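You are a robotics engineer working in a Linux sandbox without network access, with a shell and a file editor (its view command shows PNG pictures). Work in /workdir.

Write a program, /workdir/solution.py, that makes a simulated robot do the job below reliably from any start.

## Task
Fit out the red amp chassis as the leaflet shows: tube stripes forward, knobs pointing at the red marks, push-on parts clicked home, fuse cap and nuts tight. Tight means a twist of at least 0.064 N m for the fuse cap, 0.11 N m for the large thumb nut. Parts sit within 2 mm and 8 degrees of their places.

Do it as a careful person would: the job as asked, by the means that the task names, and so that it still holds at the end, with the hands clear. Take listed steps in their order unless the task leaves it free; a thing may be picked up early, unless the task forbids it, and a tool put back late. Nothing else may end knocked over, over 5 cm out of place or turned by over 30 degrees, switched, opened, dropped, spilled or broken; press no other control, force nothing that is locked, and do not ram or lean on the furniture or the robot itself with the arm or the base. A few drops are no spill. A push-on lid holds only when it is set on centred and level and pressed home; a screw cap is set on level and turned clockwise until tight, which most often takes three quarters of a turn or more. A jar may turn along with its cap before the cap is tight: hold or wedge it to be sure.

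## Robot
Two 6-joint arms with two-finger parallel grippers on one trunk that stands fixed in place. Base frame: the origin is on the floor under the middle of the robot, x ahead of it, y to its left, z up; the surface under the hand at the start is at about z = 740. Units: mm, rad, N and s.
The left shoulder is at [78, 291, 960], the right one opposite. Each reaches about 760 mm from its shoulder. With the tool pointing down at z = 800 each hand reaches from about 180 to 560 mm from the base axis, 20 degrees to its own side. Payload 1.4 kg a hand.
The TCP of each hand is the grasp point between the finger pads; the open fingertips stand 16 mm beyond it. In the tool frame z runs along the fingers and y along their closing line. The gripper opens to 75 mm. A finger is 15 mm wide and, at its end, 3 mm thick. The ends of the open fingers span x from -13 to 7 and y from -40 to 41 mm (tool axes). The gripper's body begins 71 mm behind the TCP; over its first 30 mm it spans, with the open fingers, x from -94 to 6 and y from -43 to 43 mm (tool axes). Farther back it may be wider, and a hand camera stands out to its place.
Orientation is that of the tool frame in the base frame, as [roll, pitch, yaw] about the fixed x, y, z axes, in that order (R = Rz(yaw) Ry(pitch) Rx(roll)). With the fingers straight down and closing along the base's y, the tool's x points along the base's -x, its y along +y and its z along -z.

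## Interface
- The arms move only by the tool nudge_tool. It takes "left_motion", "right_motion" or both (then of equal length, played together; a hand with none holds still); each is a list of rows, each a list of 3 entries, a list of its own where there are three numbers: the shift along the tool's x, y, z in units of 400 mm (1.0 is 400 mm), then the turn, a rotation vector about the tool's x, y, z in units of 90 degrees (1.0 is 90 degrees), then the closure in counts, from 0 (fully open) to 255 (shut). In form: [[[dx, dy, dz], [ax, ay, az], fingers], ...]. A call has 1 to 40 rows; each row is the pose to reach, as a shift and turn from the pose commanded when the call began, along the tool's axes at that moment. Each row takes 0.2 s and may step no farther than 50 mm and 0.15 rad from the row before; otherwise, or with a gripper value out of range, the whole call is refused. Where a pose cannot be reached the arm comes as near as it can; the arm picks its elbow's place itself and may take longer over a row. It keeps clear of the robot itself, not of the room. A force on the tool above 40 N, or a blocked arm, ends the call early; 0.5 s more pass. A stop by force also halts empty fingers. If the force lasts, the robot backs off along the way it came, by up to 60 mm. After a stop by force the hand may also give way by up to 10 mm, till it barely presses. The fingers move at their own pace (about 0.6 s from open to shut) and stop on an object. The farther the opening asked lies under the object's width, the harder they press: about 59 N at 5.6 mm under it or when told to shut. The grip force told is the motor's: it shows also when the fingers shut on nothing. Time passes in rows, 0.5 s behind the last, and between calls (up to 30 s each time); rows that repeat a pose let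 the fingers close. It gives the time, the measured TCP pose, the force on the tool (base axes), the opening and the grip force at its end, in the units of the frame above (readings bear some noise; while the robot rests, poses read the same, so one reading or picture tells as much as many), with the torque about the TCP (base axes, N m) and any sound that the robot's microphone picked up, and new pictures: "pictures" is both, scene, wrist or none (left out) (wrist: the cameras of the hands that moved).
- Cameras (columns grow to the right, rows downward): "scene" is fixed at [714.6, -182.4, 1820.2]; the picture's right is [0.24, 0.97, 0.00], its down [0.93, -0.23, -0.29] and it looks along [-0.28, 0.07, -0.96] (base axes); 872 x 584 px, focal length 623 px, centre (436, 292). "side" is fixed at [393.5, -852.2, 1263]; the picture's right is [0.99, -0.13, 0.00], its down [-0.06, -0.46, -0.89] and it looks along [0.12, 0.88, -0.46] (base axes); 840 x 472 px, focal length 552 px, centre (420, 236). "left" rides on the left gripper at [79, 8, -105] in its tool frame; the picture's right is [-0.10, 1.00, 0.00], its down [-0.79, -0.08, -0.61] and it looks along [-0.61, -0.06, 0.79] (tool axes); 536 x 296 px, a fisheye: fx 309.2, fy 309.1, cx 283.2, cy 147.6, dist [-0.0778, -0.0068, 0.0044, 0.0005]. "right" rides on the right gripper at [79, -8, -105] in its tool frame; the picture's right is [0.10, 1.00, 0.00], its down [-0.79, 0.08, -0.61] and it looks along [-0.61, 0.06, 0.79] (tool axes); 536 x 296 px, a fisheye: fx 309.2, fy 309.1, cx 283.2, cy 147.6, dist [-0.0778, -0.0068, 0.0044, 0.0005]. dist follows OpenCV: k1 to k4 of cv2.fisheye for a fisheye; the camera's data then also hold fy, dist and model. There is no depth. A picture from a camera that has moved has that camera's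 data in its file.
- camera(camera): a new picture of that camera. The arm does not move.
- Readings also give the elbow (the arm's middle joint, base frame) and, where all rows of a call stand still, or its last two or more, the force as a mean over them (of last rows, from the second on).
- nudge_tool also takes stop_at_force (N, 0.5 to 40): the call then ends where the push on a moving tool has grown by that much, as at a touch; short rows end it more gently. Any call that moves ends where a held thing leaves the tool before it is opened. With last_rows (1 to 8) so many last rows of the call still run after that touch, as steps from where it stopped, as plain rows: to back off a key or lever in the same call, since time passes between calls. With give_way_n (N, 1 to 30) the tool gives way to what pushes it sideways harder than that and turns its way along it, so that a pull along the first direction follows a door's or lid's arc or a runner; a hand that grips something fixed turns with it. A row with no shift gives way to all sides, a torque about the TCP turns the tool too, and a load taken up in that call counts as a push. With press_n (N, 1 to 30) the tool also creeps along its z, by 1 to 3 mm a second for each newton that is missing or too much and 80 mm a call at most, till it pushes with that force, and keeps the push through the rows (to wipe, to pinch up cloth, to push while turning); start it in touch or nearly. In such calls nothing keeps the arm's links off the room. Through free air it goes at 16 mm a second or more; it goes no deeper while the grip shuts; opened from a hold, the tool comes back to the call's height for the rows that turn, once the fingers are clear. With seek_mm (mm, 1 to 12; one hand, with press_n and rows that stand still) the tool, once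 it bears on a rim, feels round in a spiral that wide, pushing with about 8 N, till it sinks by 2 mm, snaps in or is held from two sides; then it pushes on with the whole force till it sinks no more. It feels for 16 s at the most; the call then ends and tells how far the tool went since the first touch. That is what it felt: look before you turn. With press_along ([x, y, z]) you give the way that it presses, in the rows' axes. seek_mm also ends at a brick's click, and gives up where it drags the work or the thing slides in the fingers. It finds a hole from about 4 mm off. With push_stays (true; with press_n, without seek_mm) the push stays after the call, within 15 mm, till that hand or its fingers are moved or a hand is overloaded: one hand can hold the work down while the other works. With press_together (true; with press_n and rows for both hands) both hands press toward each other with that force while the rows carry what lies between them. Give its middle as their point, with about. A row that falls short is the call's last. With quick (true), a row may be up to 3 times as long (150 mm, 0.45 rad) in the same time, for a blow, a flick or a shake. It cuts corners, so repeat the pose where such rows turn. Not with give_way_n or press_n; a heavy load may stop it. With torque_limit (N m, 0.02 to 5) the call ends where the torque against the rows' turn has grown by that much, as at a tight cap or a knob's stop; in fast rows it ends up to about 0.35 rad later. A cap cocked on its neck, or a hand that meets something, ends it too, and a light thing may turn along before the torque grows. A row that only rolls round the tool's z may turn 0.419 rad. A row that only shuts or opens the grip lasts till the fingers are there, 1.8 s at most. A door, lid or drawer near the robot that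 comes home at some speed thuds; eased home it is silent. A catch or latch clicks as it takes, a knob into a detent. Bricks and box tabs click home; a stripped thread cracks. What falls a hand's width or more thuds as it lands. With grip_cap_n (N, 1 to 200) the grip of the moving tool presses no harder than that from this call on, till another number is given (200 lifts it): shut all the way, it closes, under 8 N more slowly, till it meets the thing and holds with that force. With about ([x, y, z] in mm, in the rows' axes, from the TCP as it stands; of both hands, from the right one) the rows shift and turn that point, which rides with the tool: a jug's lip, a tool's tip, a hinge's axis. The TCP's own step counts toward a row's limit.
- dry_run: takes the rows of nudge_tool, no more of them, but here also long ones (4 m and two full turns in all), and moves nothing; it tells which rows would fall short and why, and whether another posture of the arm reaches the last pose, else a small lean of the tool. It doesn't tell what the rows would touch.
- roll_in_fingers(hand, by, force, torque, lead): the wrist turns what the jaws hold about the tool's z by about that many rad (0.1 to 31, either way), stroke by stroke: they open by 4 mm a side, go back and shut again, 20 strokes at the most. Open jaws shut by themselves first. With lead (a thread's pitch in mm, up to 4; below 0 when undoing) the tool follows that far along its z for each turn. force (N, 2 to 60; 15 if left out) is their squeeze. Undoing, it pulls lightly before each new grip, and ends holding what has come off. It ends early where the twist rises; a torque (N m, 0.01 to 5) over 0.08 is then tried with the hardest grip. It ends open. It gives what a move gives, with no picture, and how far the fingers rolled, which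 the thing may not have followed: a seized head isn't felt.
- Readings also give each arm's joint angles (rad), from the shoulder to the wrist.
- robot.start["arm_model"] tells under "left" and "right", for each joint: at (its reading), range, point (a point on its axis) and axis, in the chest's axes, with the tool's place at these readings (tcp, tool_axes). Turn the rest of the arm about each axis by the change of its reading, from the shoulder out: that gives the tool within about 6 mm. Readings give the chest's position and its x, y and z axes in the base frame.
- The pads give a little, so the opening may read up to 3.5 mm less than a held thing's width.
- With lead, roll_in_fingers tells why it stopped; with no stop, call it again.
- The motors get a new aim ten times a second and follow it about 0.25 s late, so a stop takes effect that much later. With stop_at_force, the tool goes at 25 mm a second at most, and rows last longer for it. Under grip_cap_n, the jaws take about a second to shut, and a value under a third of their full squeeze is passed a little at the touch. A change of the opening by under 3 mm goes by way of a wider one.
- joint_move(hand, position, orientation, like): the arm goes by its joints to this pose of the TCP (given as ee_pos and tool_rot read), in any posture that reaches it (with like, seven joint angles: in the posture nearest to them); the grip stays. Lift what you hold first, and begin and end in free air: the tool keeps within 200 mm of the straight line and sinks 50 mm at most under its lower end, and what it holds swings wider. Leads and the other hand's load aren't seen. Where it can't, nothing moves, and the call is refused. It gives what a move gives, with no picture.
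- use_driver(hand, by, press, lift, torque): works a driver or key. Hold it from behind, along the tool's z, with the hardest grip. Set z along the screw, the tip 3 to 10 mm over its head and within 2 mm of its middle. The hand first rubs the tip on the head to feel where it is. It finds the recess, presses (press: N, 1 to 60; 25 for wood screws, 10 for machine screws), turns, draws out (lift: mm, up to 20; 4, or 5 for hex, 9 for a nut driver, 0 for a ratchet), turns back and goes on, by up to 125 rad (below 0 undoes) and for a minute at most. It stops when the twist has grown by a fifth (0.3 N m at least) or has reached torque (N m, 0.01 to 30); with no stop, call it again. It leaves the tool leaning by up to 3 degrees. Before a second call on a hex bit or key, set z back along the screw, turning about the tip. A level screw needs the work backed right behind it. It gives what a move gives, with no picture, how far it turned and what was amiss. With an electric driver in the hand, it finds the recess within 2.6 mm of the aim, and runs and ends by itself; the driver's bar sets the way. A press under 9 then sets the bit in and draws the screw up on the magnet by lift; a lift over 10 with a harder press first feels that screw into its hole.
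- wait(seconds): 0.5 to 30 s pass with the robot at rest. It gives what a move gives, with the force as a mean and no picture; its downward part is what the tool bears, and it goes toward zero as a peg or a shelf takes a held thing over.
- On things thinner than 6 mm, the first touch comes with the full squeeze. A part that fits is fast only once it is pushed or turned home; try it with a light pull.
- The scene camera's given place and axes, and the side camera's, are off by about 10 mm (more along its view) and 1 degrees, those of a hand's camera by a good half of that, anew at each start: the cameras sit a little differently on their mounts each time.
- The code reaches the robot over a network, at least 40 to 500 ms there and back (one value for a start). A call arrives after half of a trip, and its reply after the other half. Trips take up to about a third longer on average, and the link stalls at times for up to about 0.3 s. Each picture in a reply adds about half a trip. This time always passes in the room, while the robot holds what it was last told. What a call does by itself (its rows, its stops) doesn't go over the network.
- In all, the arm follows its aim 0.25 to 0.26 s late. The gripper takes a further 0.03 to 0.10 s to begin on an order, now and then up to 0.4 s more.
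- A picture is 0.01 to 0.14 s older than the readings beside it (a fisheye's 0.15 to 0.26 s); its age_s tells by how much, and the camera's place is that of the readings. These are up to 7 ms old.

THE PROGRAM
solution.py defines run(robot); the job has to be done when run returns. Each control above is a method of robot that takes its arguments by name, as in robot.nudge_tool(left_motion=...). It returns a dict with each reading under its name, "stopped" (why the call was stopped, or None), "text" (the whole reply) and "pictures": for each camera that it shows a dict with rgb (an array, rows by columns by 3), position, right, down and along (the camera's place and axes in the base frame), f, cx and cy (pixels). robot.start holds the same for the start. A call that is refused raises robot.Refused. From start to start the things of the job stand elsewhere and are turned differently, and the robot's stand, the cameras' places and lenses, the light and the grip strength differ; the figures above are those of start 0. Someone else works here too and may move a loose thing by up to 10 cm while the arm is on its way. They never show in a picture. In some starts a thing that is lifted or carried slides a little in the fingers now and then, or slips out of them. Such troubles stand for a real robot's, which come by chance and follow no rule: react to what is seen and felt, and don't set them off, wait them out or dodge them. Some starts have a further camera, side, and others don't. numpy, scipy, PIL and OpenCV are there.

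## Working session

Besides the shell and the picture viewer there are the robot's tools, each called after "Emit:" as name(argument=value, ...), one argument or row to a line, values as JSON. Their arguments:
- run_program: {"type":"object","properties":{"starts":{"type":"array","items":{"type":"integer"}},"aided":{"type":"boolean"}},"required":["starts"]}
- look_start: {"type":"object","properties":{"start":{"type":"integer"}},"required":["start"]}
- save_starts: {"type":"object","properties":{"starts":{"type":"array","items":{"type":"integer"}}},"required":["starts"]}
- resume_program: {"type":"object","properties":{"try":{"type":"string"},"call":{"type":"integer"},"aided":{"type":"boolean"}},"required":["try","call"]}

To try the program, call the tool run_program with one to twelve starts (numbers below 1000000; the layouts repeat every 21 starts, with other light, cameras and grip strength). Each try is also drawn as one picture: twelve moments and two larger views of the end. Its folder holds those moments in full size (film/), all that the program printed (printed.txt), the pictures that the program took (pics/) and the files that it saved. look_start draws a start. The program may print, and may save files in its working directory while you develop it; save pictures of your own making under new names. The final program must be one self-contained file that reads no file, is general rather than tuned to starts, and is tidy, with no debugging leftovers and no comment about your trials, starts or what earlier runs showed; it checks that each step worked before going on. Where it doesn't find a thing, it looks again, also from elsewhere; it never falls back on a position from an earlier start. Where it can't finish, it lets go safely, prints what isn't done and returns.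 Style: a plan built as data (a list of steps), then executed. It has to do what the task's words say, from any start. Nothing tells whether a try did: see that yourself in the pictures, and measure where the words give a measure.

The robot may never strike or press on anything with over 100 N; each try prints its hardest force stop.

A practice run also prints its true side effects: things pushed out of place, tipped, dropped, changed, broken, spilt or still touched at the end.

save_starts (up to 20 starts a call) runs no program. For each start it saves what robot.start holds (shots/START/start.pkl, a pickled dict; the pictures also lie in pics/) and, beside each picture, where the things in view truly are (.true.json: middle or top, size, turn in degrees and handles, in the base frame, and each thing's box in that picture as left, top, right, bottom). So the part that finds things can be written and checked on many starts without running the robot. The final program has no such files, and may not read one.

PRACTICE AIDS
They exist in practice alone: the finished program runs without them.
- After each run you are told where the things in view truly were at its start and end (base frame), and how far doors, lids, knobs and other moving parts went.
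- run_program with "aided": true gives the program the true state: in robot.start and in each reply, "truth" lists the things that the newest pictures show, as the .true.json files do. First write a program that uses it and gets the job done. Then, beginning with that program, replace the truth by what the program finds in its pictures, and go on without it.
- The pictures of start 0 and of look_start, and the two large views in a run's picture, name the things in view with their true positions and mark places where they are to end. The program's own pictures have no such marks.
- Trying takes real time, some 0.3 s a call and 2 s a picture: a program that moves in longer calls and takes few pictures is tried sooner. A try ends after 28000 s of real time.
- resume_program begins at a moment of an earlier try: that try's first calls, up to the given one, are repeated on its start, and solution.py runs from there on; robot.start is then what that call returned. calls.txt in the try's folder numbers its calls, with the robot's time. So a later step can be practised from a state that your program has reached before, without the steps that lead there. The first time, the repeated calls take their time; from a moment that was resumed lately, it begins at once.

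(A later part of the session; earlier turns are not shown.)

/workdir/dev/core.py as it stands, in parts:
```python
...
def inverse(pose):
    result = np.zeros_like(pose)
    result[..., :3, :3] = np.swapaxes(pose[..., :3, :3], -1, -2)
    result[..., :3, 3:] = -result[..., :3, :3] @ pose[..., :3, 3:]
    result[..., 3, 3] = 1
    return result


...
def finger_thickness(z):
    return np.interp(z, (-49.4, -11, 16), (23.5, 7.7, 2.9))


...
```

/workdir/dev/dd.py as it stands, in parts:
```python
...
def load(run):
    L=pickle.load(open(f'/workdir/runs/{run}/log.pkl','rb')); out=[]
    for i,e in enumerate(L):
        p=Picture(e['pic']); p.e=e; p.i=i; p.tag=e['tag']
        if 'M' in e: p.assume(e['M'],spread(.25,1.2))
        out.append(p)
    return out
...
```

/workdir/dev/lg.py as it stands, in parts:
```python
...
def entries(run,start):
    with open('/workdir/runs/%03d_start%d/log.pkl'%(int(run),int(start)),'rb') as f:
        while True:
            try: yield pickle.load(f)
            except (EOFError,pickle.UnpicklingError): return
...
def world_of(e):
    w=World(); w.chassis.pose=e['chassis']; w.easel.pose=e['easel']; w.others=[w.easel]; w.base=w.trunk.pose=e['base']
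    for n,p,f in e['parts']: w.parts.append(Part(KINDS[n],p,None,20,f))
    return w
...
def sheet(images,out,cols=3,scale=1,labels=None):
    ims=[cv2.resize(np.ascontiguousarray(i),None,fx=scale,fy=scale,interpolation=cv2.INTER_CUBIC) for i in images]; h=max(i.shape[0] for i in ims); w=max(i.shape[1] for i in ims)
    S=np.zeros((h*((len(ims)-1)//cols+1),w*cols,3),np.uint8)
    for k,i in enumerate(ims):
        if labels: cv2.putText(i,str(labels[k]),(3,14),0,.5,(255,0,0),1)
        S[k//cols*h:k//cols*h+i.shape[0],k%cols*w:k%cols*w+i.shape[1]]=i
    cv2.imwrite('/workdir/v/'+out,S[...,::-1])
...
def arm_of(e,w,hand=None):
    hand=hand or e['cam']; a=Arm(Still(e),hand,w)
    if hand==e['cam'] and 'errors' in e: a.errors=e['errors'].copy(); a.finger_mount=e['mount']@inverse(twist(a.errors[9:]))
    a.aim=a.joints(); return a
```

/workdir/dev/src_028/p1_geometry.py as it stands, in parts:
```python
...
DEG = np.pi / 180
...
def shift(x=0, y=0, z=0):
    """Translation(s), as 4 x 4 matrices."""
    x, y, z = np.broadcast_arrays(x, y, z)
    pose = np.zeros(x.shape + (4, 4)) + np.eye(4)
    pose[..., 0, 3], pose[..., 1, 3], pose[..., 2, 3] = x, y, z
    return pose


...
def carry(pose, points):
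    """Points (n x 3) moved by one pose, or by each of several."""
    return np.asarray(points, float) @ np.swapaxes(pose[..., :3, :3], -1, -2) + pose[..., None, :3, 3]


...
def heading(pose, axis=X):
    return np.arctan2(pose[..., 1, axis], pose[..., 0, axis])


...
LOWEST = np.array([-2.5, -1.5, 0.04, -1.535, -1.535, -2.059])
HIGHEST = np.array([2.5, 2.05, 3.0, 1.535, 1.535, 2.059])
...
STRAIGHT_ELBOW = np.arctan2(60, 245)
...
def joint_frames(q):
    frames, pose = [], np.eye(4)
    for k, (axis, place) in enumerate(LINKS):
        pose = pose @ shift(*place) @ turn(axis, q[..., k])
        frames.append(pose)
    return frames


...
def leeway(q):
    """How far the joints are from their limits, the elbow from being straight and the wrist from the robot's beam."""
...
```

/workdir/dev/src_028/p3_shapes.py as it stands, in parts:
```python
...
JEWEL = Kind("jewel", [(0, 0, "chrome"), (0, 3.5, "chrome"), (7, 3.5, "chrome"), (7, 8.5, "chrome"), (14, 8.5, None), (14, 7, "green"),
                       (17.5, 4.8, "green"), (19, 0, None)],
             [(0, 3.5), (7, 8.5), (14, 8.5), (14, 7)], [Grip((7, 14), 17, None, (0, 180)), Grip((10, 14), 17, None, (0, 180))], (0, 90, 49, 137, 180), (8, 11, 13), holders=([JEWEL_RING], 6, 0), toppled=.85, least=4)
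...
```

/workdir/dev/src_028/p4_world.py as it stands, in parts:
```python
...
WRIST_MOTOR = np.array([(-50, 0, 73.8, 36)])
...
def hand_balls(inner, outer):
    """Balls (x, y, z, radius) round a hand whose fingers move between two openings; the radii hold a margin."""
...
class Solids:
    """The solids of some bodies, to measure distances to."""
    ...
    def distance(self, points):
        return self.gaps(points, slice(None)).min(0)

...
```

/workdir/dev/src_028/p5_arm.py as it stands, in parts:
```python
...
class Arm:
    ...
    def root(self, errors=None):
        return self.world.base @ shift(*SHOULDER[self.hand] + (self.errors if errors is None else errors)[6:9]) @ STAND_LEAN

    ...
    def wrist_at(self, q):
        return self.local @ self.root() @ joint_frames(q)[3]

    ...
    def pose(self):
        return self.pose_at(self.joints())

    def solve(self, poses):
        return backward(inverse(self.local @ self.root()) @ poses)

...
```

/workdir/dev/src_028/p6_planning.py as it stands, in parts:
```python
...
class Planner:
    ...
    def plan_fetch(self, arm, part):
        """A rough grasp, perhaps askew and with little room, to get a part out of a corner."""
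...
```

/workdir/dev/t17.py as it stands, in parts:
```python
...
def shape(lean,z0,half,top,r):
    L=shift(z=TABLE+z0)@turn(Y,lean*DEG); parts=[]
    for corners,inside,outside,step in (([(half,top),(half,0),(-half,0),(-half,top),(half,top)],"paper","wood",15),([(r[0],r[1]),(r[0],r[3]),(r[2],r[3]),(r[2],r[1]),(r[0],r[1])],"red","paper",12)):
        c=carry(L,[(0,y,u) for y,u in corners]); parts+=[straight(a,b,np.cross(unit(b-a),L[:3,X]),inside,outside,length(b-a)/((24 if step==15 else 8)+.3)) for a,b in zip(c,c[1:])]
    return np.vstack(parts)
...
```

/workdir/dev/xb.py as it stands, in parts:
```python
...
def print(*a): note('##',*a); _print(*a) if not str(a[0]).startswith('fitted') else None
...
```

```bash
cd /workdir && awk '$1>=1226' runs/028_start318/trace.txt | grep -v "  pic\|near \|slid \|settled\|height\|press" | cut -c1-190 | head -50; tail -12 runs/028_start318/moves.txt | cut -c1-250; grep -n "class Kind" -A75 src/p3*
```

```text
1237 2660s ## second thumb nut: the thread does not take
1238 2660s plan carry right cost 9.0 final True width 20 tool pitch 10 to [ -15.  -119.4  925.5] t0
1242 2668s    held thumb nut[ -15.2 -119.7  953.2] t0 y-106 | true-est [ 1.2  1.7 -3.2] t148 y94 open 17.4
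1243 2669s    shut 45 N open 17.4
1295 2813s ## second thumb nut: the thread does not take
1296 2814s plan carry right cost 15.8 final False width 20 tool pitch 10 to [ -85. -465.  740.] t0
1301 2832s    held thumb nut[ -84.3 -466.2  771.3] t0 y45 | true-est [-1.7  0.2 -4.3] t149 y-115 open 17.4
1314 2852s     refined find thumb nut[ -84.3 -464.6  745.9] t180 y-160 | true-est [-0.7  1.6 -0.9] t180 y-112
1314 2852s inspected thumb nut[ -85.8 -464.7  745.5] t0 y45 -> thumb nut[ -84.3 -464.6  745.9] t180 y-160 | true-est [-0.7  1.6 -0.9] t180 y-112 score 38
1314 2852s plan pick right cost 11.8 final False width 20 FETCH grasp at [-0.1  0.1 -7. ] pick pitch 1
1318 2862s     refined fit thumb nut[ -84.3 -463.9  745.6] t180 y-160 | true-est [-0.7  0.9 -0.6] t180 y-112
1323 2873s    shut 15 N open 18.8
1324 2874s plan carry right cost 60.2 final False width 20 tool pitch 47 to [ -88.4 -467.2  754.8] t133
1328 2884s    held thumb nut[ -85.2 -464.8  775.5] t133 y33 | true-est [-1.8  0.8 -1.5] t133 y-137 open 18.8
1341 2905s     refined find thumb nut[ -79.5 -461.7  746.4] t180 y163 | true-est [-1.5  1.7 -1.4] t180 y-125
1341 2905s inspected thumb nut[ -84.1 -465.   751.1] t133 y33 -> thumb nut[ -79.5 -461.7  746.4] t180 y163 | true-est [-1.5  1.7 -1.4] t180 y-125 score 28
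1341 2905s plan pick right cost 159.9 final False width 20 tool pitch 40 to [ -87.8 -469.8  750. ] t90 grasp at [ 3.8 -6.6 -2.1] pick pitch 50
1345 2915s     refined fit thumb nut[ -80.1 -461.2  746.6] t180 y163 | true-est [-0.9  1.2 -1.6] t180 y-125
1350 2926s    shut 15 N open 18.1
1351 2927s plan carry right cost 56.7 final False width 20 tool pitch 19 to [ -84.7 -470.1  753.3] t113
1354 2937s    held thumb nut[ -85.8 -466.1  773.4] t113 y94 | true-est [ 0.8  0.1 -3.4] t113 y107 open 17.8
1366 2955s     refined find thumb nut[ -81.7 -472.   750.3] t90 y97 | true-est [-0.3  2.  -1.3] t90 y98
1366 2955s inspected thumb nut[ -84.7 -466.4  751.2] t113 y94 -> thumb nut[ -81.7 -472.   750.3] t90 y97 | true-est [-0.3  2.  -1.3] t90 y98 score 28
1366 2955s plan pick right cost 17.0 final False width 20 tool pitch 35 to [ -86.6 -467.7  743.2] t35 grasp at [-9.9  0.  15.4] pick pitch 20
1370 2962s     refined fit thumb nut[ -81.2 -472.8  749.8] t90 y98 | true-est [-0.8  2.8 -0.8] t90 y98
1375 2973s    shut 15 N open 18.2
1376 2974s plan carry right cost 16.0 final False width 20 tool pitch 35 to [ -86.6 -467.7  743.2] t35
1380 2983s    held thumb nut[ -84.9 -464.8  771.3] t35 y60 | true-est [-0.1  1.8 -0.3] t35 y42 open 18.1
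1391 2998s     refined find thumb nut[ -84.9 -470.   745.7] t0 y-18 | true-est [-0.1  2.  -0.7] t0 y38
1391 2998s inspected thumb nut[ -82.9 -466.7  747.7] t35 y60 -> thumb nut[ -84.9 -470.   745.7] t0 y-18 | true-est [-0.1  2.  -0.7] t0 y38 score 28
1391 2998s plan pick right cost 8.6 final True width 20 tool pitch 20 to [ -14.9 -119.4  925.5] t0 grasp at [ 0.   3.1 19.1] pick pitch 20
1395 3004s     refined fit thumb nut[ -84.3 -469.9  745.7] t0 y-17 | true-est [-0.7  1.9 -0.7] t0 y38
1400 3015s    shut 45 N open 18.5
1401 3016s plan carry right cost 8.0 final True width 20 tool pitch 20 to [ -14.9 -119.4  925.5] t0
1405 3030s    held thumb nut[ -15.2 -120.5  948.9] t0 y179 | true-est [ 0.2 -0.5  1.1] t0 y-124 open 18.5
1471 3245s    !! fit/screw [] stopped in row 10 (right hand): the torque grew by the amount asked; the commanded pose is now the measured one 
1475 3252s    !! fit/screw [] stopped in row 4 (right hand): the torque grew by the amount asked; the commanded pose is now the measured one 
1478 3256s fitted
1468 3234 r screw/open_to/press rows1 pos[395.6, -128.4, 941.8] F[-1.1, -0.7, -0.4] T[0.02, -0.04, -0.04] open28.8 grip0  
1469 3239 r fit/screw rows25 pos[397.5, -134.1, 942.2] F[-1.4, -0.1, -0.1] T[0.01, 0.02, -0.05] open28.8 grip0  
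1470 3241 r fit/screw/shut rows3 pos[398.1, -134.3, 941.6] F[0.0, 0.9, -0.1] T[-0.05, -0.03, 0.01] open18.1 grip30  
1471 3245 r fit/screw rows25 pos[394.0, -132.7, 939.9] F[-1.4, -1.3, -0.2] T[-0.08, -0.04, -0.04] open18.1 grip30  stopped in row 10 (right hand): the torque grew by the amount asked; the commanded pose is now the measured one
1472 3246 r screw/open_to/press rows1 pos[394.4, -133.0, 940.1] F[-1.5, 0.3, -1.0] T[0.0, -0.01, -0.02] open28.9 grip0  
1473 3249 r fit/screw rows9 pos[397.3, -132.9, 942.3] F[-6.9, -2.2, -2.8] T[-0.04, -0.03, -0.03] open28.9 grip0  
1474 3251 r fit/screw/shut rows3 pos[397.6, -132.7, 942.3] F[0.8, 1.4, 1.4] T[0.02, -0.04, -0.04] open18.0 grip31  
1475 3252 r fit/screw rows25 pos[396.6, -131.1, 941.4] F[-2.1, -0.7, 0.9] T[0.03, 0.07, -0.09] open17.6 grip31  stopped in row 4 (right hand): the torque grew by the amount asked; the commanded pose is now the measured one
1476 3253 r screw/relax/press rows1 pos[396.6, -131.1, 941.5] F[-1.2, -0.7, 0.0] T[-0.01, 0.05, -0.06] open17.6 grip31  
1477 3255 r let_go/open_to/press rows1 pos[396.7, -131.2, 941.5] F[-1.1, -0.5, 0.0] T[0.0, 0.02, -0.04] open28.5 grip0  
1478 3256 r let_go/slide/follow rows4 pos[396.5, -131.4, 981.7] F[-6.0, -2.5, -3.3] T[0.02, -0.02, 0.01] open28.5 grip0  
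1479 3263 r park/go/follow rows30 pos[120.3, -516.5, 1009.1] F[1.0, -3.0, 1.7] T[0.05, -0.04, 0.05] open28.5 grip0  
126:class Kind:
127-    """A kind of part: a turned profile and perhaps a straight-sided block."""
128-    name: str
129-    profile: list             # from the bottom: z, radius, material from there on
130-    rims: list                # z and radius of the circles that show as edges
131-    grips: list
132-    tilts: tuple              # the tilts at which it comes to rest; the second is the one to lay it down at
133-    depths: tuple             # how far beyond the TCP it may be held
134-    asides: tuple = (0,)      # how far from its axis it may be held
135-    block: tuple = None       # corners (anticlockwise), bottom, top, material
136-    lines: tuple = ()         # marks on the block's top: start, end, width, colour
137-    holes: tuple = ()         # in the block's top: y, radius
138-    stripe: tuple = None      # between which heights it runs, and at which radius
139-    marking: tuple = (GREY, .25, .7, -3)   # a mark's colour, the share of it that may be faint, its full contrast, the log odds without it
140-    rolls: dict = field(default_factory=dict)    # at which spins it rests at a tilt, if that matters
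141-    holders: tuple = ([(9e3, 0)], 0, 0)    # their places, within which distance they hold it, how high over the board
142-    toppled: float = .95      # how much evidence for any pose but the upright one counts
143-    squeeze: float = 45
144-    least: float = 8          # the score under which a find is not believed
145-    hole: float = 0           # the radius of the hole that tells its closed end from its open one
146-
147-    def __post_init__(self):
148-        self.levels, self.radii = np.array([entry[:2] for entry in self.profile], float).T
149-        self.height, self.radius = self.levels[-1], self.radii.max()
150-        self.middle = np.array([0, 0, self.height / 2])
151-        self.keyed = bool(self.stripe or self.block)
152-        self.variants = turn(Z, np.arange(0, 360, 3 if self.stripe else 360) * DEG)
153-        if self.hole:
154-            self.variants = about(shift(*self.middle), turn(Y, (0, np.pi)))
155-        self.bore = np.interp(np.arange(-1, self.height + 1, .5) + .25, self.levels, self.radii, 0, 0).astype(np.float32)
156-        step = max(self.height / 24, 2)
157-        self.solids, wall, fixed = [], [], []
158-        for (z0, r0, material), (z1, r1, _) in zip(self.profile, self.profile[1:]):
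159-            span = np.hypot(z1 - z0, r1 - r0)
160-            if z1 > z0 and r0 + r1:
161-                self.solids.append(post(0, 0, max(r0, r1), z0, z1))
162-                count = int(span / step) + 1
163-                wall += [(z0 + t * (z1 - z0), r0 + t * (r1 - r0), (z1 - z0) / span, (r0 - r1) / span, span / count)
164-                         for t in (np.arange(count) + .5) / count if material != "pins"]
165-            if material in MATERIALS:
166-                count = int(span / step / 2) + 1
167-                for k, t in enumerate((np.arange(count) + .5) / count):
168-                    z, r = z0 + t * (z1 - z0), r0 + t * (r1 - r0)
169-                    out = spokes(int(np.pi * r / step) + 1, k)
170-                    fixed.append(patches(r * out + (0, 0, z), (out * (z1 - z0) + (0, 0, r0 - r1)) / span,
171-                                         2 * np.pi * r * span / count / len(out), material))
172-        for z, r in self.rims:
173-            rim = circle((0, 0, z), r, count=max(int(2 * np.pi * r / step), 10))
174-            fixed.append(np.c_[rim[:, :6], np.tile((2 * np.pi * r / len(rim), EDGE), (len(rim), 1))])
175-        self.wall = np.array(wall, np.float32).reshape(-1, 5)
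176-        self.shoulders = np.zeros((0, 14), np.float32)
177-        for (z0, r0, _), (z, r, _), (z1, r1, _) in zip(self.profile, self.profile[1:], self.profile[2:]):
178-            if z0 < z < z1 and r0 > r > r1:
179-                rim = circle((0, 0, z), r, count=max(int(2 * np.pi * r / step), 10))
180-                normals = [-rim[:, INWARD] * rise + (0, 0, fall) for rise, fall in ((z - z0, r0 - r), (z1 - z, r - r1))]
181-                rim = np.column_stack([rim[:, :6], np.tile((2 * np.pi * r / len(rim), EDGE), (len(rim), 1)), *normals])
182-                self.shoulders = np.vstack([self.shoulders, rim]).astype(np.float32)
183-        rings = {*zip(self.levels, self.radii), *map(tuple, self.wall[::2, :2])}
184-        self.hull = np.vstack([r * spokes(12 if r else 1) + (0, 0, z) for z, r in rings])
185-        self.marks = np.zeros((0, 13))
186-        self.fixed = np.vstack(fixed + (self.add_block() if self.block else [])).astype(np.float32)
187-        self.extent = np.ptp(self.hull, axis=0).max()
188-        self.materials = np.intersect1d(self.fixed[:, 7], range(len(MATERIALS))).astype(int)
189-
190-    def add_block(self):
191-        corners, bottom, top, material = self.block
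192-        ring = np.array(corners + corners[:1], float)
193-        step = max(np.ptp(ring, axis=0).max() / 40, 2.5)
194-        self.faces = unit(np.diff(ring, axis=0)[:, ::-1] * (1, -1))
195-        self.faces = np.c_[self.faces, (self.faces * ring[1:]).sum(1)].astype(np.float32)
196-        self.solids.append(box(ring[:, X].min(), ring[:, X].max(), ring[:, Y].min(), ring[:, Y].max(), bottom, top))
197-        rings = [np.c_[ring, np.full(len(ring), z)] for z in (bottom, top)]
198-        self.hull = np.vstack([self.hull, *rings])
199-        features = [creases(line, step) for line in [*rings, *zip(rings[0][1:], rings[1][1:])]]
200-        for face, start, end in zip(self.faces, ring, ring[1:]):
201-            middles = straight((*start, (bottom + top) / 2), (*end, (bottom + top) / 2), 0, step=2 * step)[:, POINT]
```

```bash
cd /workdir && sed -n '/^PREAMP/,/^def /p' src/p3* | head -60; cat src/p8* | sed -n '/def look_closely/,$p'
```

```text
PREAMP = Kind("preamp tube", [(0, 0, "pins"), (0, 6, "pins"), (7, 6, "glass"), (7, 9.5, "glass"), (9, 10.5, "glass"),
                              (44, 10.5, None), (49, 8.5, None), (53, 3, "pins"), (56, 0, None)],
              [(7.5, 10), (43, 10.5)], [Grip((12, 44), 21)], (0, 90, 72), (2, 9), stripe=(14, 40, 10.6), marking=((2, 0, -1), .5, .16, -3), holders=(SMALL_RINGS, 7, 3.2), least=6)
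POWER = Kind("power tube", OCTAL_PINS + [(14.5, 9.5, "black"), (14.5, 16, "black"), (35, 16, None), (35, 14.3, "glass"), (72, 14.3, None),
                                         (79, 12, None), (84, 6, None), (85, 0, None)],
             [(14.5, 16), (35, 15.5), (71, 14.3)], [Grip((37, 72), 28.6)], (0, 92, 74, 102), (-4, 5), stripe=(16, 33, 16.2), holders=(BIG_RINGS, 8, 2.4), least=13)
RECTIFIER = Kind("rectifier", OCTAL_PINS + [(14.5, 9.5, "brown"), (14.5, 16, "brown"), (35.5, 16, None), (35.5, 14.3, "glass"), (50, 17.3, "glass"),
                                            (61, 19.3, "glass"), (68, 19.5, "glass"), (77, 17.5, "glass"), (88, 12.8, None),
                                            (97, 12.8, None), (103, 8, None), (105, 0, None)],
                 [(14.5, 16), (35.5, 15.5)], [Grip((56, 74), 38.5)], (0, 87, 77, 100), (-8, 3), stripe=(16, 34, 16.2), holders=(BIG_RINGS, 8, 2.4), least=15)
SHIELD = Kind("shield", [(0, 0, None), (0, 13.5, "silver"), (66, 13.5, None), (66, 0, None)],
              [(0, 13.3), (66, 13.2), (66, 6)], [Grip((24, 66), 27)], (0, 90), (-2, 7), least=9, hole=6, marking=(GREY, .5, .2, -1.5))
KNOB = Kind("knob", [(0, 0, "black"), (0, 10.5, "black"), (9, 10.5, "black"), (10.5, 7, None), (10.5, 0, None), (20, 0, None)],
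            [(0, 10.5)], [Grip((3, 10), 21, (345, 0, 15, 165, 180, 195), (0, 50)), Grip((11, 20), 30, (75, 90, 105, 255, 270, 285), (0, 50)),
                          Grip((0, 14), 30, None, (60, 180))], (0, 110, 29, 180), (7, 10, 13),
            block=([(-13, -5.5), (2, -5.5), (17, -1.3), (17, 1.3), (2, 5.5), (-13, 5.5)], 11, 20, "black"),
            lines=[((0, 0), (16, 0), 1.8, "white")], rolls={110: (-71, 71), 90: (-52, 52, -125, 125), 74: (180,), 29: (0,)}, toppled=.85)
FUSE = Kind("fuse", [(0, 0, None), (0, 3.1, None), (6.5, 3.1, "white"), (25.5, 3.1, None), (32, 3.1, None), (32, 0, None)],
            [(0, 3.1), (32, 3.1)], [Grip((20, 32), 6.2)], (0, 90), (8, 11, 14), holders=([FUSE_STAND], 6, 0), least=1.3)
JEWEL = Kind("jewel", [(0, 0, "chrome"), (0, 3.5, "chrome"), (7, 3.5, "chrome"), (7, 8.5, "chrome"), (14, 8.5, None), (14, 7, "green"),
                       (17.5, 4.8, "green"), (19, 0, None)],
             [(0, 3.5), (7, 8.5), (14, 8.5), (14, 7)], [Grip((7, 14), 17, None, (0, 180)), Grip((10, 14), 17, None, (0, 180))], (0, 90, 49, 137, 180), (8, 11, 13), holders=([JEWEL_RING], 6, 0), toppled=.85, least=4)
CAP = Kind("fuse cap", [(0, 0, "black"), (0, 9.3, "black"), (23, 9.3, None), (23, 0, None)],
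           [(0, 9.3), (23, 9.2)], [Grip((6, 23), 18.6)], (0, 90), (4, 9), toppled=.7)
NUT = Kind("thumb nut", [(0, 0, "brass"), (0, 5.5, "brass"), (4, 5.5, "brass"), (4, 10, "brass"), (11, 10, "brass"),
                         (11, 3, None), (11, 0, None)],
           [(4, 10), (11, 9.8), (11, 2.5)], [Grip((4, 11), 20, None, (0, 180))], (0, 90, 35, 180), (10, 11, 12), holders=(NUT_PINS, 6, 0), toppled=.9)
GUARD = Kind("guard", [(0, 0, None), (11, 0, None)], [], [Grip((0, 11), 48, (90, 270))], (0,), (8, 11), (-85, -40, 0, 40, 85),
             block=([(-24, -114), (24, -114), (24, 114), (-24, 114)], 0, 11, None), holes=[(-101, 3), (101, 3)],
             lines=[((-15, y), (15, y), 3.6, "black") for y in range(-77, 78, 11)], holders=([(-167, 0)], 45, 12), squeeze=60, least=18)
BALL = [(35 - 25.5 * np.cos(angle), 25.5 * np.sin(angle), "moss") for angle in np.arange(60, 181, 20) * DEG]
DISH = Kind("dish", [(0, 0, None), (22, 0, None)] + BALL, [], [], (0,), (),
            block=([(-32, -32), (32, -32), (32, 32), (-32, 32)], 0, 23, None))
    def look_closely(self, arm, part, earlier):
        """A near picture of a part, from another side than the earlier ones and, if possible, facing its marks."""
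        poses = self.viewpoints(arm, part.middle)
        eyes = (poses @ arm.mount)[:, :3, 3]
        views = unit(eyes - part.middle)
        merit = -VIEWS[:, 0] / 70 - np.maximum(part.shape.extent / 2 / VIEWS[:, 0] + VIEWS[:, 3] - .46, 0) * 15
        merit += self.rng.normal(size=len(merit)) / 10 - ((np.arcsin(views[:, Z]) / DEG - 47) / 22) ** 2
        if earlier:
            cosines = views @ unit(np.array([picture.pose[:3, 3] for picture in earlier]) - part.middle).T
            merit += 3 * np.minimum(np.arccos(np.minimum(cosines.max(1), 1)), 1.05)
        if len(part.odds) > 1 and part.within(7) < .9:
            merit += 4 * mark_places(part, eyes)[1] @ part.chances
        best = np.flatnonzero(self.usable(arm, poses))
        best = best[np.argsort(-merit[best])][:150]
        solids, hull = self.world.solids([part]), carry(part.pose, part.shape.hull[::len(part.shape.hull) // 30 + 1])
        hull[:, Z] = np.maximum(hull[:, Z], floor_under(hull) + 2)
        self.go_to_best(arm, poses[best], merit[best] - [6 * solids.block(hull, eye).mean() for eye in eyes[best]])
        return self.look(arm)

    def inspect(self, part, pictures=()):
        """Measure a loose part from near by. Gives it as it was found, or nothing if it is not there."""
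        world, kind, pictures, centre = self.world, part.shape, list(pictures), part.middle
        arm = min(self.arms, key=lambda arm: length(arm.root()[:3, 3] - centre) - 60 * (arm is self.busy))
        world.parts += [part] * (part not in world.parts)
        near = [other for other in world.parts if length(other.middle - centre) < 45 and not other.fitted and other.shape is not DISH]
        for count in (2, 3):
            while len(pictures) < count:
                pictures.append(self.look_closely(arm, part, pictures))
            rest = [other for other in world.parts if other not in near]
            scans = [Scan(picture, world, rest, centre, world.over_deck(centre)) for picture in pictures]
            found = find_parts(scans, [other.shape for other in near], world.tiles(centre, 32), near, count > 2, .5)
            same = min((other for other in found if other.shape is kind), key=lambda other: length(other.middle - centre), default=None)
            if same and same.score > CLEAR * kind.least and length(same.middle - centre) < 15:
                break
        world.parts = rest
        self.take_in([other for other in found if other is same or other.score > other.shape.least], near)
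        if not same:
            return None
        same.pose = levelled(kind, same.pose)
        refine(same, pictures, world, resting_spread(same, 3, 2, .8))
        for _ in range(2):
            if not same.known and same.score > kind.least:
                pictures.append(self.look_closely(arm, same, pictures))
                refine(same, pictures[-1:], world, same.cov)
        return same

    def find(self, kind, favourite=None, pictures=()):
        """A loose part of this kind, freshly measured; one that does not show clearly only if searching brings up no better."""
        world, tried, doubtful = self.world, [], []
        suspects = [favourite] * (favourite in world.parts) if favourite else self.loose(kind)[:1]
        regions = [world.tiles(part.middle, 125) for part in [favourite, *suspects] if part and part.score > CLEAR * kind.least][:1]
        regions += [world.tiles(), world.tiles(world.chassis.pose[:3, 3] + (0, 0, OVER_ALL_PARTS)), world.tiles(), world.tiles(), None]

        def credit(part):
            return part.score / kind.least - world.failed(part.middle, 8) / 2

        for trust, tiles in zip((1.25, 1, .8, .6, .3, 0), regions):
            for suspect in suspects:
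                try:
                    part = self.inspect(suspect, pictures if suspect is favourite else ())
                except Blocked:
                    part = suspect
                    part.score = min(part.score, .9 * kind.least)
                if part and credit(part) > CLEAR:
                    return part
                tried.append(part or suspect)
                doubtful += [part] * bool(part)
                world.parts = [other for other in world.parts if other is not part]
            best = max(doubtful, key=credit, default=None)
            if best and credit(best) > trust:
                world.parts.append(best)
                return best
            if tiles is not None:
                suspects = self.search(kind, tiles, [part for part in tried[-6:] if part.score < CLEAR * kind.least])
        raise Lost(f"cannot find a {kind.name}")
```

```bash
cd /workdir/dev && cat > j8.py <<'EOF'
from lg import *
for s,n in (302,533),(323,530):
    e=next(e for e in entries(28,s) if e['n']==n); pickle.dump(e,open('/tmp/j8_%d.pkl'%s,'wb'))
    w=world_of(e); a=arm_of(e,w); P=Planner(w,[a]); part=next(p for p in w.parts if p.shape is JEWEL)
    m=P.plan_fetch(a,part); H=part.pose@m.grasp; q=a.solve(H)
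    print(s,'cost',m.cost,'q',q/DEG,'leeway',a.leeway(q),a.leeway(a.solve(shift(z=15)@H)),'\n',(H[:3,:3]*100).round(),H[:3,3])
    B=hand_balls(m.width,m.width+6); pts=carry(H,B[:,:3])
    for b in [w.floor,w.board,w.chassis,w.easel,*w.parts]:
        if b is part: continue
        g=Solids([b]).distance(pts)-B[:,3]; k=g.argmin()
        gm=Solids([b]).distance(carry(a.wrist_at(q),WRIST_MOTOR[:,:3]))-36
        if min(g[k],gm)<15: print('  ',getattr(b.shape,'name','fixture %d'%[w.floor,w.board,w.chassis,w.easel,b].index(b)),'%.1f'%g[k],B[k],pts[k],'motor',gm)
    print('  frames',[(a.root()@f)[:3,3].round() for f in joint_frames(q)])
    print('  easel',w.easel.pose[:3,3],heading(w.easel.pose)/DEG, 'root',a.root()[:3,3])
    sheet([e['pic']['rgb']],'j8_%d.png'%s,1,2)
print(np.array(w.chassis.shape.solids).round(1))
print(LOWEST/DEG,HIGHEST/DEG,STRAIGHT_ELBOW/DEG)
EOF
time python3 j8.py; grep -n "def leeway" -A8 ../src/p1*; grep -n "def forward" -B12 -A10 ../src/p1*
```

```text
302 cost 30.34667566318717 q [  4.6  77.4  38.8  29.  -21.8  16.9] leeway 0.07918419007386278 0.07591551919841368 
 [[-86.  -5.  51.]
 [ 19.  89.  42.]
 [-47.  46. -76.]] [ 121.2 -170.9  762. ]
   fixture 0 -0.8 [  6.  -15.9  16.    0.6] [ 125.  -177.2  739.8] motor [152.7]
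   fixture 2 0.4 [  6.   30.  -33.7   2.3] [  97.6 -157.1  798.4] motor [85.]
  frames [array([-490., -298.,  957.]), array([-470., -297.,  958.]), array([-214., -274., 1019.]), array([  32., -253.,  969.]), array([  75., -249.,  909.]), array([  75., -249.,  909.])]
  easel [ 182.9 -102.9    0. ] -2.5657121594488834 root [-489.8 -298.4  957.5]
323 cost 36.968353244620225 q [  5.3  75.4  43.5  25.7 -21.2  20. ] leeway 0.10608429928031192 0.10363171234122791 
 [[-85.  -0.  52.]
 [ 24.  88.  41.]
 [-46.  47. -75.]] [ 119.7 -171.2  761.7]
   fixture 0 -1.2 [  6.  -15.9  16.    0.6] [ 122.9 -177.2  739.4] motor [151.7]
   fixture 2 -0.1 [  6.   30.  -33.7   2.3] [  96.9 -157.   798.5] motor [84.2]
  frames [array([-490., -299.,  958.]), array([-470., -298.,  958.]), array([-216., -275., 1028.]), array([  27., -254.,  966.]), array([  71., -250.,  907.]), array([  71., -250.,  907.])]
  easel [ 183.5 -103.2    0. ] -2.571790303677761 root [-489.7 -299.5  957.6]
[[   0.     0.   777.5   95.   170.     0.    28.5]
 [  63.  -100.   839.    27.    47.     0.    33. ]
 [  63.    -3.   832.    23.    35.     0.    26. ]
 [  66.   100.   830.5    0.     0.    18.    24.5]
 [ -68.3  -75.   810.2    0.     0.     8.5    4.2]
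 [ -68.3 -135.   811.5    0.     0.     9.     5.5]
 [ -68.3 -135.   815.     0.     0.     6.     9. ]
 [ -10.2    8.   813.4    0.     0.    17.     7.4]
 [ -10.2  -46.   813.4    0.     0.    17.     7.4]
 [ -10.2 -103.   813.4    0.     0.    17.     7.4]
 [ -10.2  138.   811.8    0.     0.    12.     5.9]
 [ -10.2   90.   811.8    0.     0.    12.     5.9]
 [ -68.3  110.   813.     0.     0.     3.     7. ]
 [ -68.3   50.   813.     0.     0.     3.     7. ]
 [ -68.3  -10.   813.     0.     0.     3.     7. ]
 [ -10.2   50.   863.     0.     0.     5.    57. ]
 [ -10.2   50.   869.5    0.     0.     2.5   63.5]
 [ -10.2 -152.   863.     0.     0.     5.    57. ]
 [ -10.2 -152.   869.5    0.     0.     2.5   63.5]]
[-143.2  -85.9    2.3  -87.9  -87.9 -118. ] [143.2 117.5 171.9  87.9  87.9 118. ] 13.760785111791238
180:def leeway(q):
181-    """How far the joints are from their limits, the elbow from being straight and the wrist from the robot's beam."""
182-    upper, fore = q[..., 1], q[..., 1] + q[..., 2]
183-    ahead = (20 + 264 * np.sin(upper) + 245 * np.sin(fore) - 60 * np.cos(fore)) * np.cos(q[..., 0])
184-    up = 264 * np.cos(upper) + 245 * np.cos(fore) + 60 * np.sin(fore)
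185-    beam = np.hypot(np.maximum(ahead - 105, 0), np.maximum(up + 98, 0)) - 50
186-    limits = np.minimum(q - LOWEST, HIGHEST_AT_EASE - q).min(-1)
187-    return np.min([limits, (q[..., 2] - STRAIGHT_ELBOW - .2) / 3, beam / 300], 0)
188-
147-GIVE = np.array([0, .09, .1, .38, .79, 0]) * DEG / 100
148-DOWN = np.diag([-1., 1, -1, 1])
149-
150-
151-def joint_frames(q):
152-    frames, pose = [], np.eye(4)
153-    for k, (axis, place) in enumerate(LINKS):
154-        pose = pose @ shift(*place) @ turn(axis, q[..., k])
155-        frames.append(pose)
156-    return frames
157-
158-
159:def forward(q):
160-    """The tool's pose(s) from the shoulder."""
161-    return joint_frames(np.asarray(q, float))[-1] @ shift(*FLANGE)
162-
163-
164-def backward(pose):
165-    """The joint angles for tool pose(s) from the shoulder; out of reach, the elbow is straight."""
166-    wrist = pose[..., :3, 3] - pose[..., :3, :3] @ FLANGE
167-    swing = np.arctan2(wrist[..., 1], wrist[..., 0])
168-    axes = turn(Z, -swing) @ pose
169-    pitch = np.arctan2(axes[..., 0, 2], axes[..., 2, 2]) % (2 * np.pi)
real	0m1.454s
user	0m0.982s
sys	0m0.140s
```

```bash
cd /workdir; cat src/p7* | sed -n '150,341p'
```

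```text
        moves = picture.pixels(middles[near] + np.broadcast_to(offsets, scores.shape + (3,))[near]) - centres[near, None]
        moves = (np.round(moves).astype(int) @ (1, width)).astype(np.int32)
        self.maps[level, -1, -1, -1] = 0
        values = self.maps[level].take(index[:, :, None] + moves[:, None], mode="clip")
        scores[near] = values.sum(1, dtype=np.int16) * weights[:, -1:] / (100 * count)
        return scores


def total_score(scans, kind, poses, offsets=np.zeros((1, 3)), level=FINE):
    offsets = np.broadcast_to(offsets, (len(poses),) + offsets.shape[-2:])
    return np.vstack([sum(scan.score(kind, poses[k:k + 400], offsets[k:k + 400], level) for scan in scans)
                      for k in range(0, len(poses), 400)])


def attitudes(kind, leaning):
    """The ways in which a part may stand or lie, or a small one lean, with its middle at the origin."""
    poses = [framed(axes, (0, 0, 0)) for axes in Rotation.random(400, 0).as_matrix() if leaning and kind.extent < 35 and abs(axes[Z, Z]) < .98]
    for tilt in {*kind.tilts, *kind.rolls}:
        if tilt % 180 == 0:
            headings, spins = [0], np.arange(-90, 90, 5) if kind is GUARD else np.arange(0, 360, 20 if kind.block else 360)
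        else:
            headings, spins = np.arange(0, 360, 15 if kind.height > 50 else 30), kind.rolls.get(tilt, [0])
        poses += [turn(Z, angle * DEG) @ turn(Y, tilt * DEG) @ turn(Z, spin * DEG) for angle in headings for spin in spins]
    return np.array(poses) @ shift(*-kind.middle)


def promise(scans, tiles):
    """For each material, how strongly the pictures agree on it somewhere over each square."""
    offsets = grid(*[np.arange(-14, 15, 4)] * 2, [8, 18, 30])
    cells = on_floor(tiles[:, None] + offsets * (1, 1, 0)) + offsets * (0, 0, 1)
    total = np.zeros((len(MATERIALS),) + cells.shape[:2], np.float32)
    for scan in scans:
        picture = scan.picture
        local = carry(inverse(picture.pose), cells)
        pixels = picture.project(local)
        seen = picture.shows(pixels) & (local[..., Z] > 40) & ((length(local) < 520) | (not picture.fisheye))
        columns, rows = np.round(pixels[seen]).astype(int).T
        for k, layer in enumerate(scan.maps[FINE, 8:-1]):
            total[k, seen] += cv2.blur(layer.astype(np.float32), (5, 5) if picture.fisheye else (3, 3))[rows, columns]
    return total.max(-1)


def polish(scans, kind, poses, rng):
    """Better poses near the given ones, and their scores. Only long parts and toppled knobs may lean."""
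    rows, tilts = np.arange(len(poses)), poses[:, Z, Z]
    level_ones = (np.abs(tilts) > .99) | (kind.height < 50 and kind is not KNOB)
    for level, swing, step in ((COARSE, 8, 2.5), (COARSE, 6, 1.5), (FINE, 4, 1.2), (FINE, 2.5, .8), (FINE, 1.5, .7)):
        turns = rng.normal(size=(len(poses), 12, 6)) * swing * DEG * (1, 1, 1, 0, 0, 0) * np.clip(60 / kind.extent, .3, 2)
        turns[:, 0] = turns[level_ones, :, :2] = 0
        middles = shift(*carry(poses, [kind.middle])[:, 0].T)[:, None]
        trials = put_down(kind, about(middles, twist(turns)) @ poses[:, None])
        offsets = grid(*[np.arange(-2, 3) * step] * 2, [0])
        scores = total_score(scans, kind, trials.reshape(-1, 4, 4), offsets, level).reshape(len(poses), 12, -1)
        scores = (scores - NEVER * (np.abs(trials[..., Z, Z] - tilts[:, None]) > .3)[..., None]).reshape(len(poses), -1)
        trial, offset = np.divmod(scores.argmax(1), len(offsets))
        poses = shift(*offsets[offset].T) @ trials[rows, trial]
    return poses, scores.max(1)


def roominess(kind, poses, bodies):
    """From 1 where a part has room at a pose, down to 0 where its middle would be inside something else."""
    gaps = Solids(bodies).distance(carry(poses, [kind.middle])[:, 0])
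    return np.clip((gaps + 1) / min(kind.radius or kind.height, kind.height / 2), in_holder(kind, poses), 1)


def plausibility(kind, poses, bodies):
    """How much the evidence for each pose counts: less if it is toppled or has no room."""
    return np.where(upright(poses), 1, kind.toppled) * roominess(kind, poses, bodies)


def candidates(scans, kind, ways, tiles, seeds, rng, count):
    """The likeliest poses of a kind of part on some squares of the bench, and their scores."""
    ways = shift(z=kind.holders[2] * (kind is GUARD) - carry(ways, kind.hull)[..., Z].min(1)) @ ways
    poses = (shift(*tiles.T)[:, None] @ ways).reshape(-1, 4, 4)
    offsets = np.zeros((len(tiles), 1, 3)) + grid(*[np.arange(-TILE / 2, TILE / 2, CELL) + CELL / 2] * 2, [0])
    offsets[..., Z] = floor_under(tiles[:, None] + offsets) - tiles[:, None, Z]
    offsets = np.repeat(offsets, len(ways), 0)
    scores = total_score(scans, kind, poses, offsets, COARSE)
    poses = shift(*offsets[np.arange(len(poses)), scores.argmax(1)].T) @ poses
    scores, middles, chosen = scores.max(1) * plausibility(kind, poses, scans[0].bodies), carry(poses, [kind.middle])[:, 0], []
    for _ in range(count):
        best = scores.argmax()
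        chosen.append(best)
        apart = length(middles - middles[best])
        alike = (poses[:, :3, Z] @ poses[best, :3, Z] > .7) & ((poses[:, :3, X] @ poses[best, :3, X] > .5) | (not kind.block))
        scores[(apart < kind.height / 4 + 10) & alike] = -NEVER
        scores[apart < 25] *= .85
    seeds = [*seeds, put_down(kind, shift(*middles[chosen[0], :2], tiles[0, Z]))]
    return polish(scans, kind, np.array([*poses[chosen], *seeds]), rng)


def find_parts(scans, wanted, tiles, guesses, leaning, strictness=.6):
    """Explain the pictures by the wanted kinds of part, the clearest first; places where parts were guessed go first."""
    wanted, found, rng = list(wanted), [], np.random.default_rng(0)

    def merit(kind, poses, scores):
        places = np.array([guess.middle for guess in guesses if guess.shape is kind] + [(0, 0, 0)])
        apart = length(carry(poses, [kind.middle]) - places).min(1)
        return scores * plausibility(kind, poses, scans[0].bodies) * (1 + .4 * np.exp(-(apart / 9) ** 2))

    for lap in range(1, 5):
        pool, promises = {}, promise(scans, tiles)
        for kind in dict.fromkeys(wanted):
            order = np.argsort(-promises[kind.materials].max(0))[:int(6 + kind.extent // 15) * (1 + wanted.count(kind)) * lap]
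            seeds = [guess.pose for guess in guesses if guess.shape is kind]
            seeds += [put_down(kind, shift(*place)) for place in kind.holders[0] if length(tiles[:, :2] - place).min() < TILE]
            pool[kind] = candidates(scans, kind, attitudes(kind, leaning or lap == 2), tiles[order], seeds, rng, 4 + 3 * wanted.count(kind))
        fresh = {kind: scores.copy() for kind, (_, scores) in pool.items()}
        before = len(found)
        while pool:
            merits = {kind: merit(kind, *pool[kind]) for kind in pool}
            kind = max(merits, key=lambda kind: merits[kind].max())
            best = merits[kind].argmax()
            pose, score = pool[kind][0][best], pool[kind][1][best]
            if min(score, 2 * merits[kind][best]) < strictness * kind.least or score < .5 * fresh[kind][best]:
                del pool[kind]
                continue
            found.append(Part(kind, pose, None, score * roominess(kind, pose[None], scans[0].bodies)[0]))
            wanted.remove(kind)
            for scan in scans:
                scan.explain(found[-1])
            pool = {kind: (poses, total_score(scans, kind, poses)[:, 0]) for kind, (poses, _) in pool.items() if kind in wanted}
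        if not wanted or len(found) == before and (lap > 2 or len(tiles) < 20):
            break
    return found


def resting_spread(part, sway, slide, sink):
    """The covariance of a resting part's pose that may be off by sway degrees, by slide mm sideways and by sink mm in height."""
    lean = .2 if abs(part.pose[Z, Z]) > .999 or levelled(part.shape, part.pose) is not part.pose else .7 * sway
    return recast(spread((lean, lean, sway), (slide, slide, sink)), inverse(part.pose) @ shift(*part.middle))


def best_near(scans, kind, pose, cov):
    """The pose that the scans speak for most, given an expected one and its covariance, and its score."""
    rng, root = np.random.default_rng(0), np.linalg.cholesky(cov)
    draws = np.vstack([np.zeros(6), rng.normal(size=(700, 6))])
    for level, scatter in (COARSE, .5), (COARSE, .3), (FINE, .15), (FINE, 0):
        poses = pose @ twist(draws @ root.T)
        scores = total_score(scans, kind, poses, level=level)[:, 0]
        order = np.argsort((draws ** 2).sum(1) * kind.least / 20 - scores)[:8]
        draws = np.vstack([draws[order], np.repeat(draws[order], 30, 0) + scatter * rng.normal(size=(240, 6))])
    return poses[order[0]], scores[order[0]]


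def fit_edges(body, pictures, world, cov, reaches=(4, 3, 2, 2)):
    body.cov = cov
    for picture in map(copy.copy, pictures):
        picture.assume(picture.pose, picture.cov + spread(.05, .2))
        adjust(picture, [body], reaches, world.hidden)


def refine(part, pictures, world, cov):
    """Fit a part's pose to its edges, and read its marks."""
    fit_edges(part, pictures, world, cov)
    evidence = 0
    for picture in map(copy.copy, pictures if len(part.odds) > 1 else []):
        picture.assume(picture.pose, spread(.05, .7))
        adjust(picture, [Body(part.shape, part.pose, spread(1e-3, 1e-2))], (3, 2, 2))
        evidence = evidence + mark_evidence(part, picture, world)
    part.weigh(evidence)


def mark_places(part, eyes):
    """For each variant, points on a tube's stripe or round a shield's hole and beside them, and how well each eye would see them."""
    kind, poses = part.shape, part.pose @ part.shape.variants
    if kind.hole:
        points, normal = np.array([(kind.hole + out) * spokes(12) + (0, 0, kind.height) for out in (-1.8, 1.8, 5)]), poses[:, :3, Z]
    else:
        low, high, radius = kind.stripe
        points = np.array([[(-radius * np.cos(angle), radius * np.sin(angle), z) for z in np.linspace(low + 2, high - 2, 12)]
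                           for angle in np.array([0, -2.9, 2.9]) / radius])
        normal = -poses[:, :3, X]
    points = carry(poses[:, None], points)
    views = unit(eyes[..., None, :] - points[:, 0].mean(1))
    clarity = np.clip(((views * normal).sum(-1) - (.25 if kind.hole else .45)) / .3, 0, 1)
    return points, clarity * np.clip(views[..., Z] / .4, .3 if kind is PREAMP else 1, 1)


def mark_evidence(part, picture, world):
    """For each variant of a part's pose, the log odds that the picture gives it."""
    eye = picture.pose[:3, 3]
    points, clarity = mark_places(part, eye)
    pixels = picture.pixels(points)
    seen = picture.shows(pixels).all(1) & (clarity > 0)[:, None]
    seen[seen] = ~world.hidden(points[:, 0][seen], eye, part)
    colour, share, full, lowest = part.shape.marking
    mark, beside, other = np.moveaxis(sample(picture.sharp, pixels) @ np.float32(colour), 1, 0)
    contrast = np.abs(mark - beside) - np.abs(other - beside) if part.shape.hole else mark - np.maximum(beside, other)
    contrast = np.sort(np.where(seen, contrast, np.inf), 1)[np.arange(len(seen)), (seen.sum(1) * share).astype(int)]
    contrast = np.nan_to_num(contrast, posinf=0) / full
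    return clarity * (seen.mean(1) > .4) * np.clip(lowest + (6 - lowest) * contrast, lowest, 6 + np.maximum(contrast, 0))
```

```bash
cd /workdir/dev && cat > j9.py <<'EOF'
from lg import *
import core,time
old=core.hand_balls
def dense(inner,outer):
    extra=[(6,side*y,z,.6) for z in np.arange(-68,0,4.) for side in (1,-1) for y in np.linspace(inner/2,outer/2+finger_thickness(z),7)]
    return np.vstack([old(inner,outer),extra])
def inner_balls(inner,outer):
    extra=[(7-finger_thickness(z)/2,side*(outer+finger_thickness(z))/2,z,finger_thickness(z)/2) for z in np.arange(-66,-10,6.) for side in (1,-1)]
    return np.vstack([old(inner,outer),extra])
for s in 302,323:
  for f in dense,inner_balls:
    core.hand_balls=f
    e=pickle.load(open('/tmp/j8_%d.pkl'%s,'rb'))
    w=world_of(e); a=arm_of(e,w); P=Planner(w,[a]); part=next(p for p in w.parts if p.shape is JEWEL); part.pose=shift(126,-166,740)
    t=time.time(); m=P.plan_fetch(a,part); H=part.pose@m.grasp; q=a.solve(H)
    print(s,f.__name__,'cost %.1f'%m.cost,'w',m.width,'q',q/DEG,'leeway %.3f'%a.leeway(q),(H[:3,:3].T*100).round().tolist(),H[:3,3],'%.1fs'%(time.time()-t),'jewel band in tool',carry(inverse(m.grasp),[(0,0,10.5)]))
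    B=dense(m.width,m.width+6); pts=carry(H,B[:,:3])
    for n,b in enumerate([w.floor,w.board,w.chassis,w.easel]):
        g=Solids([b]).distance(pts)-B[:,3]; k=g.argmin()
        if g[k]<10: print('     ',n,'%.1f'%g[k],B[k],pts[k])
    print('      corner',carry(inverse(H)@w.chassis.pose,[(95,-170,806)]))
EOF
time python3 j9.py
```

```text
302 dense cost 43.5 w 18.0 q [  3.5  80.8  32.4  34.1 -35.7 -25.5] leeway 0.042 [[-59.0, -39.0, -71.0], [-70.0, 69.0, 20.0], [41.0, 61.0, -68.0]] [ 120.7 -174.   760.4] 0.3s jewel band in tool [[ 0.7 -0.2 13.7]]
      0 0.8 [  83.    0. -108.   25.] [  28.  -272.7  774.8]
      1 1.0 [  83.    0. -108.   25.] [  28.  -272.7  774.8]
      2 -1.8 [-10.   28.3 -32.    2.2] [  93.8 -170.2  794.8]
      corner [[-18.7  30.1 -38.9]]
302 inner_balls cost 52.2 w 20.0 q [  2.2  79.   38.6  27.8 -28.5  28.1] leeway 0.078 [[-87.0, 37.0, -33.0], [10.0, 78.0, 62.0], [49.0, 50.0, -72.0]] [ 119.7 -172.5  761.3] 0.3s jewel band in tool [[ 0.5 -0.9 14.1]]
      0 -2.5 [  6.  -15.9  16.    0.6] [ 120.6 -174.7  738.1]
      2 1.3 [  83.    0. -108.   25.] [  -5.  -195.4  811.3]
      corner [[  7.8  27.1 -42.7]]
323 dense cost 47.2 w 20.0 q [  4.7  81.1  31.3  34.9 -23.6  20.6] leeway 0.035 [[-88.0, 26.0, -40.0], [2.0, 86.0, 51.0], [47.0, 44.0, -76.0]] [ 119.8 -171.7  761.9] 0.2s jewel band in tool [[ 0.6 -0.8 14.1]]
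      0 -1.3 [  6.  -15.9  16.    0.6] [ 121.8 -176.9  739.3]
      2 -0.4 [  6.   22.1 -44.    0.6] [  94.1 -170.3  804.4]
      corner [[  4.8  23.1 -44.9]]
323 inner_balls cost 47.8 w 18.0 q [  0.7  82.2  36.7  27.4 -34.4  48.6] leeway 0.067 [[-79.0, 61.0, -3.0], [40.0, 55.0, 73.0], [46.0, 57.0, -68.0]] [ 120.  -173.4  760.3] 0.2s jewel band in tool [[ 0.  -0.7 13.6]]
      0 -2.3 [  6.  -14.9  16.    0.6] [ 116.7 -168.8  738.3]
      1 8.2 [  6.  -35.5 -58.6   3.1] [  73.9 -222.5  773.9]
      2 4.1 [  83.    0. -108.   25.] [   4.4 -184.   831.5]
      corner [[ 20.8  25.2 -40.9]]
real	0m1.479s
user	0m1.622s
sys	0m0.056s
```

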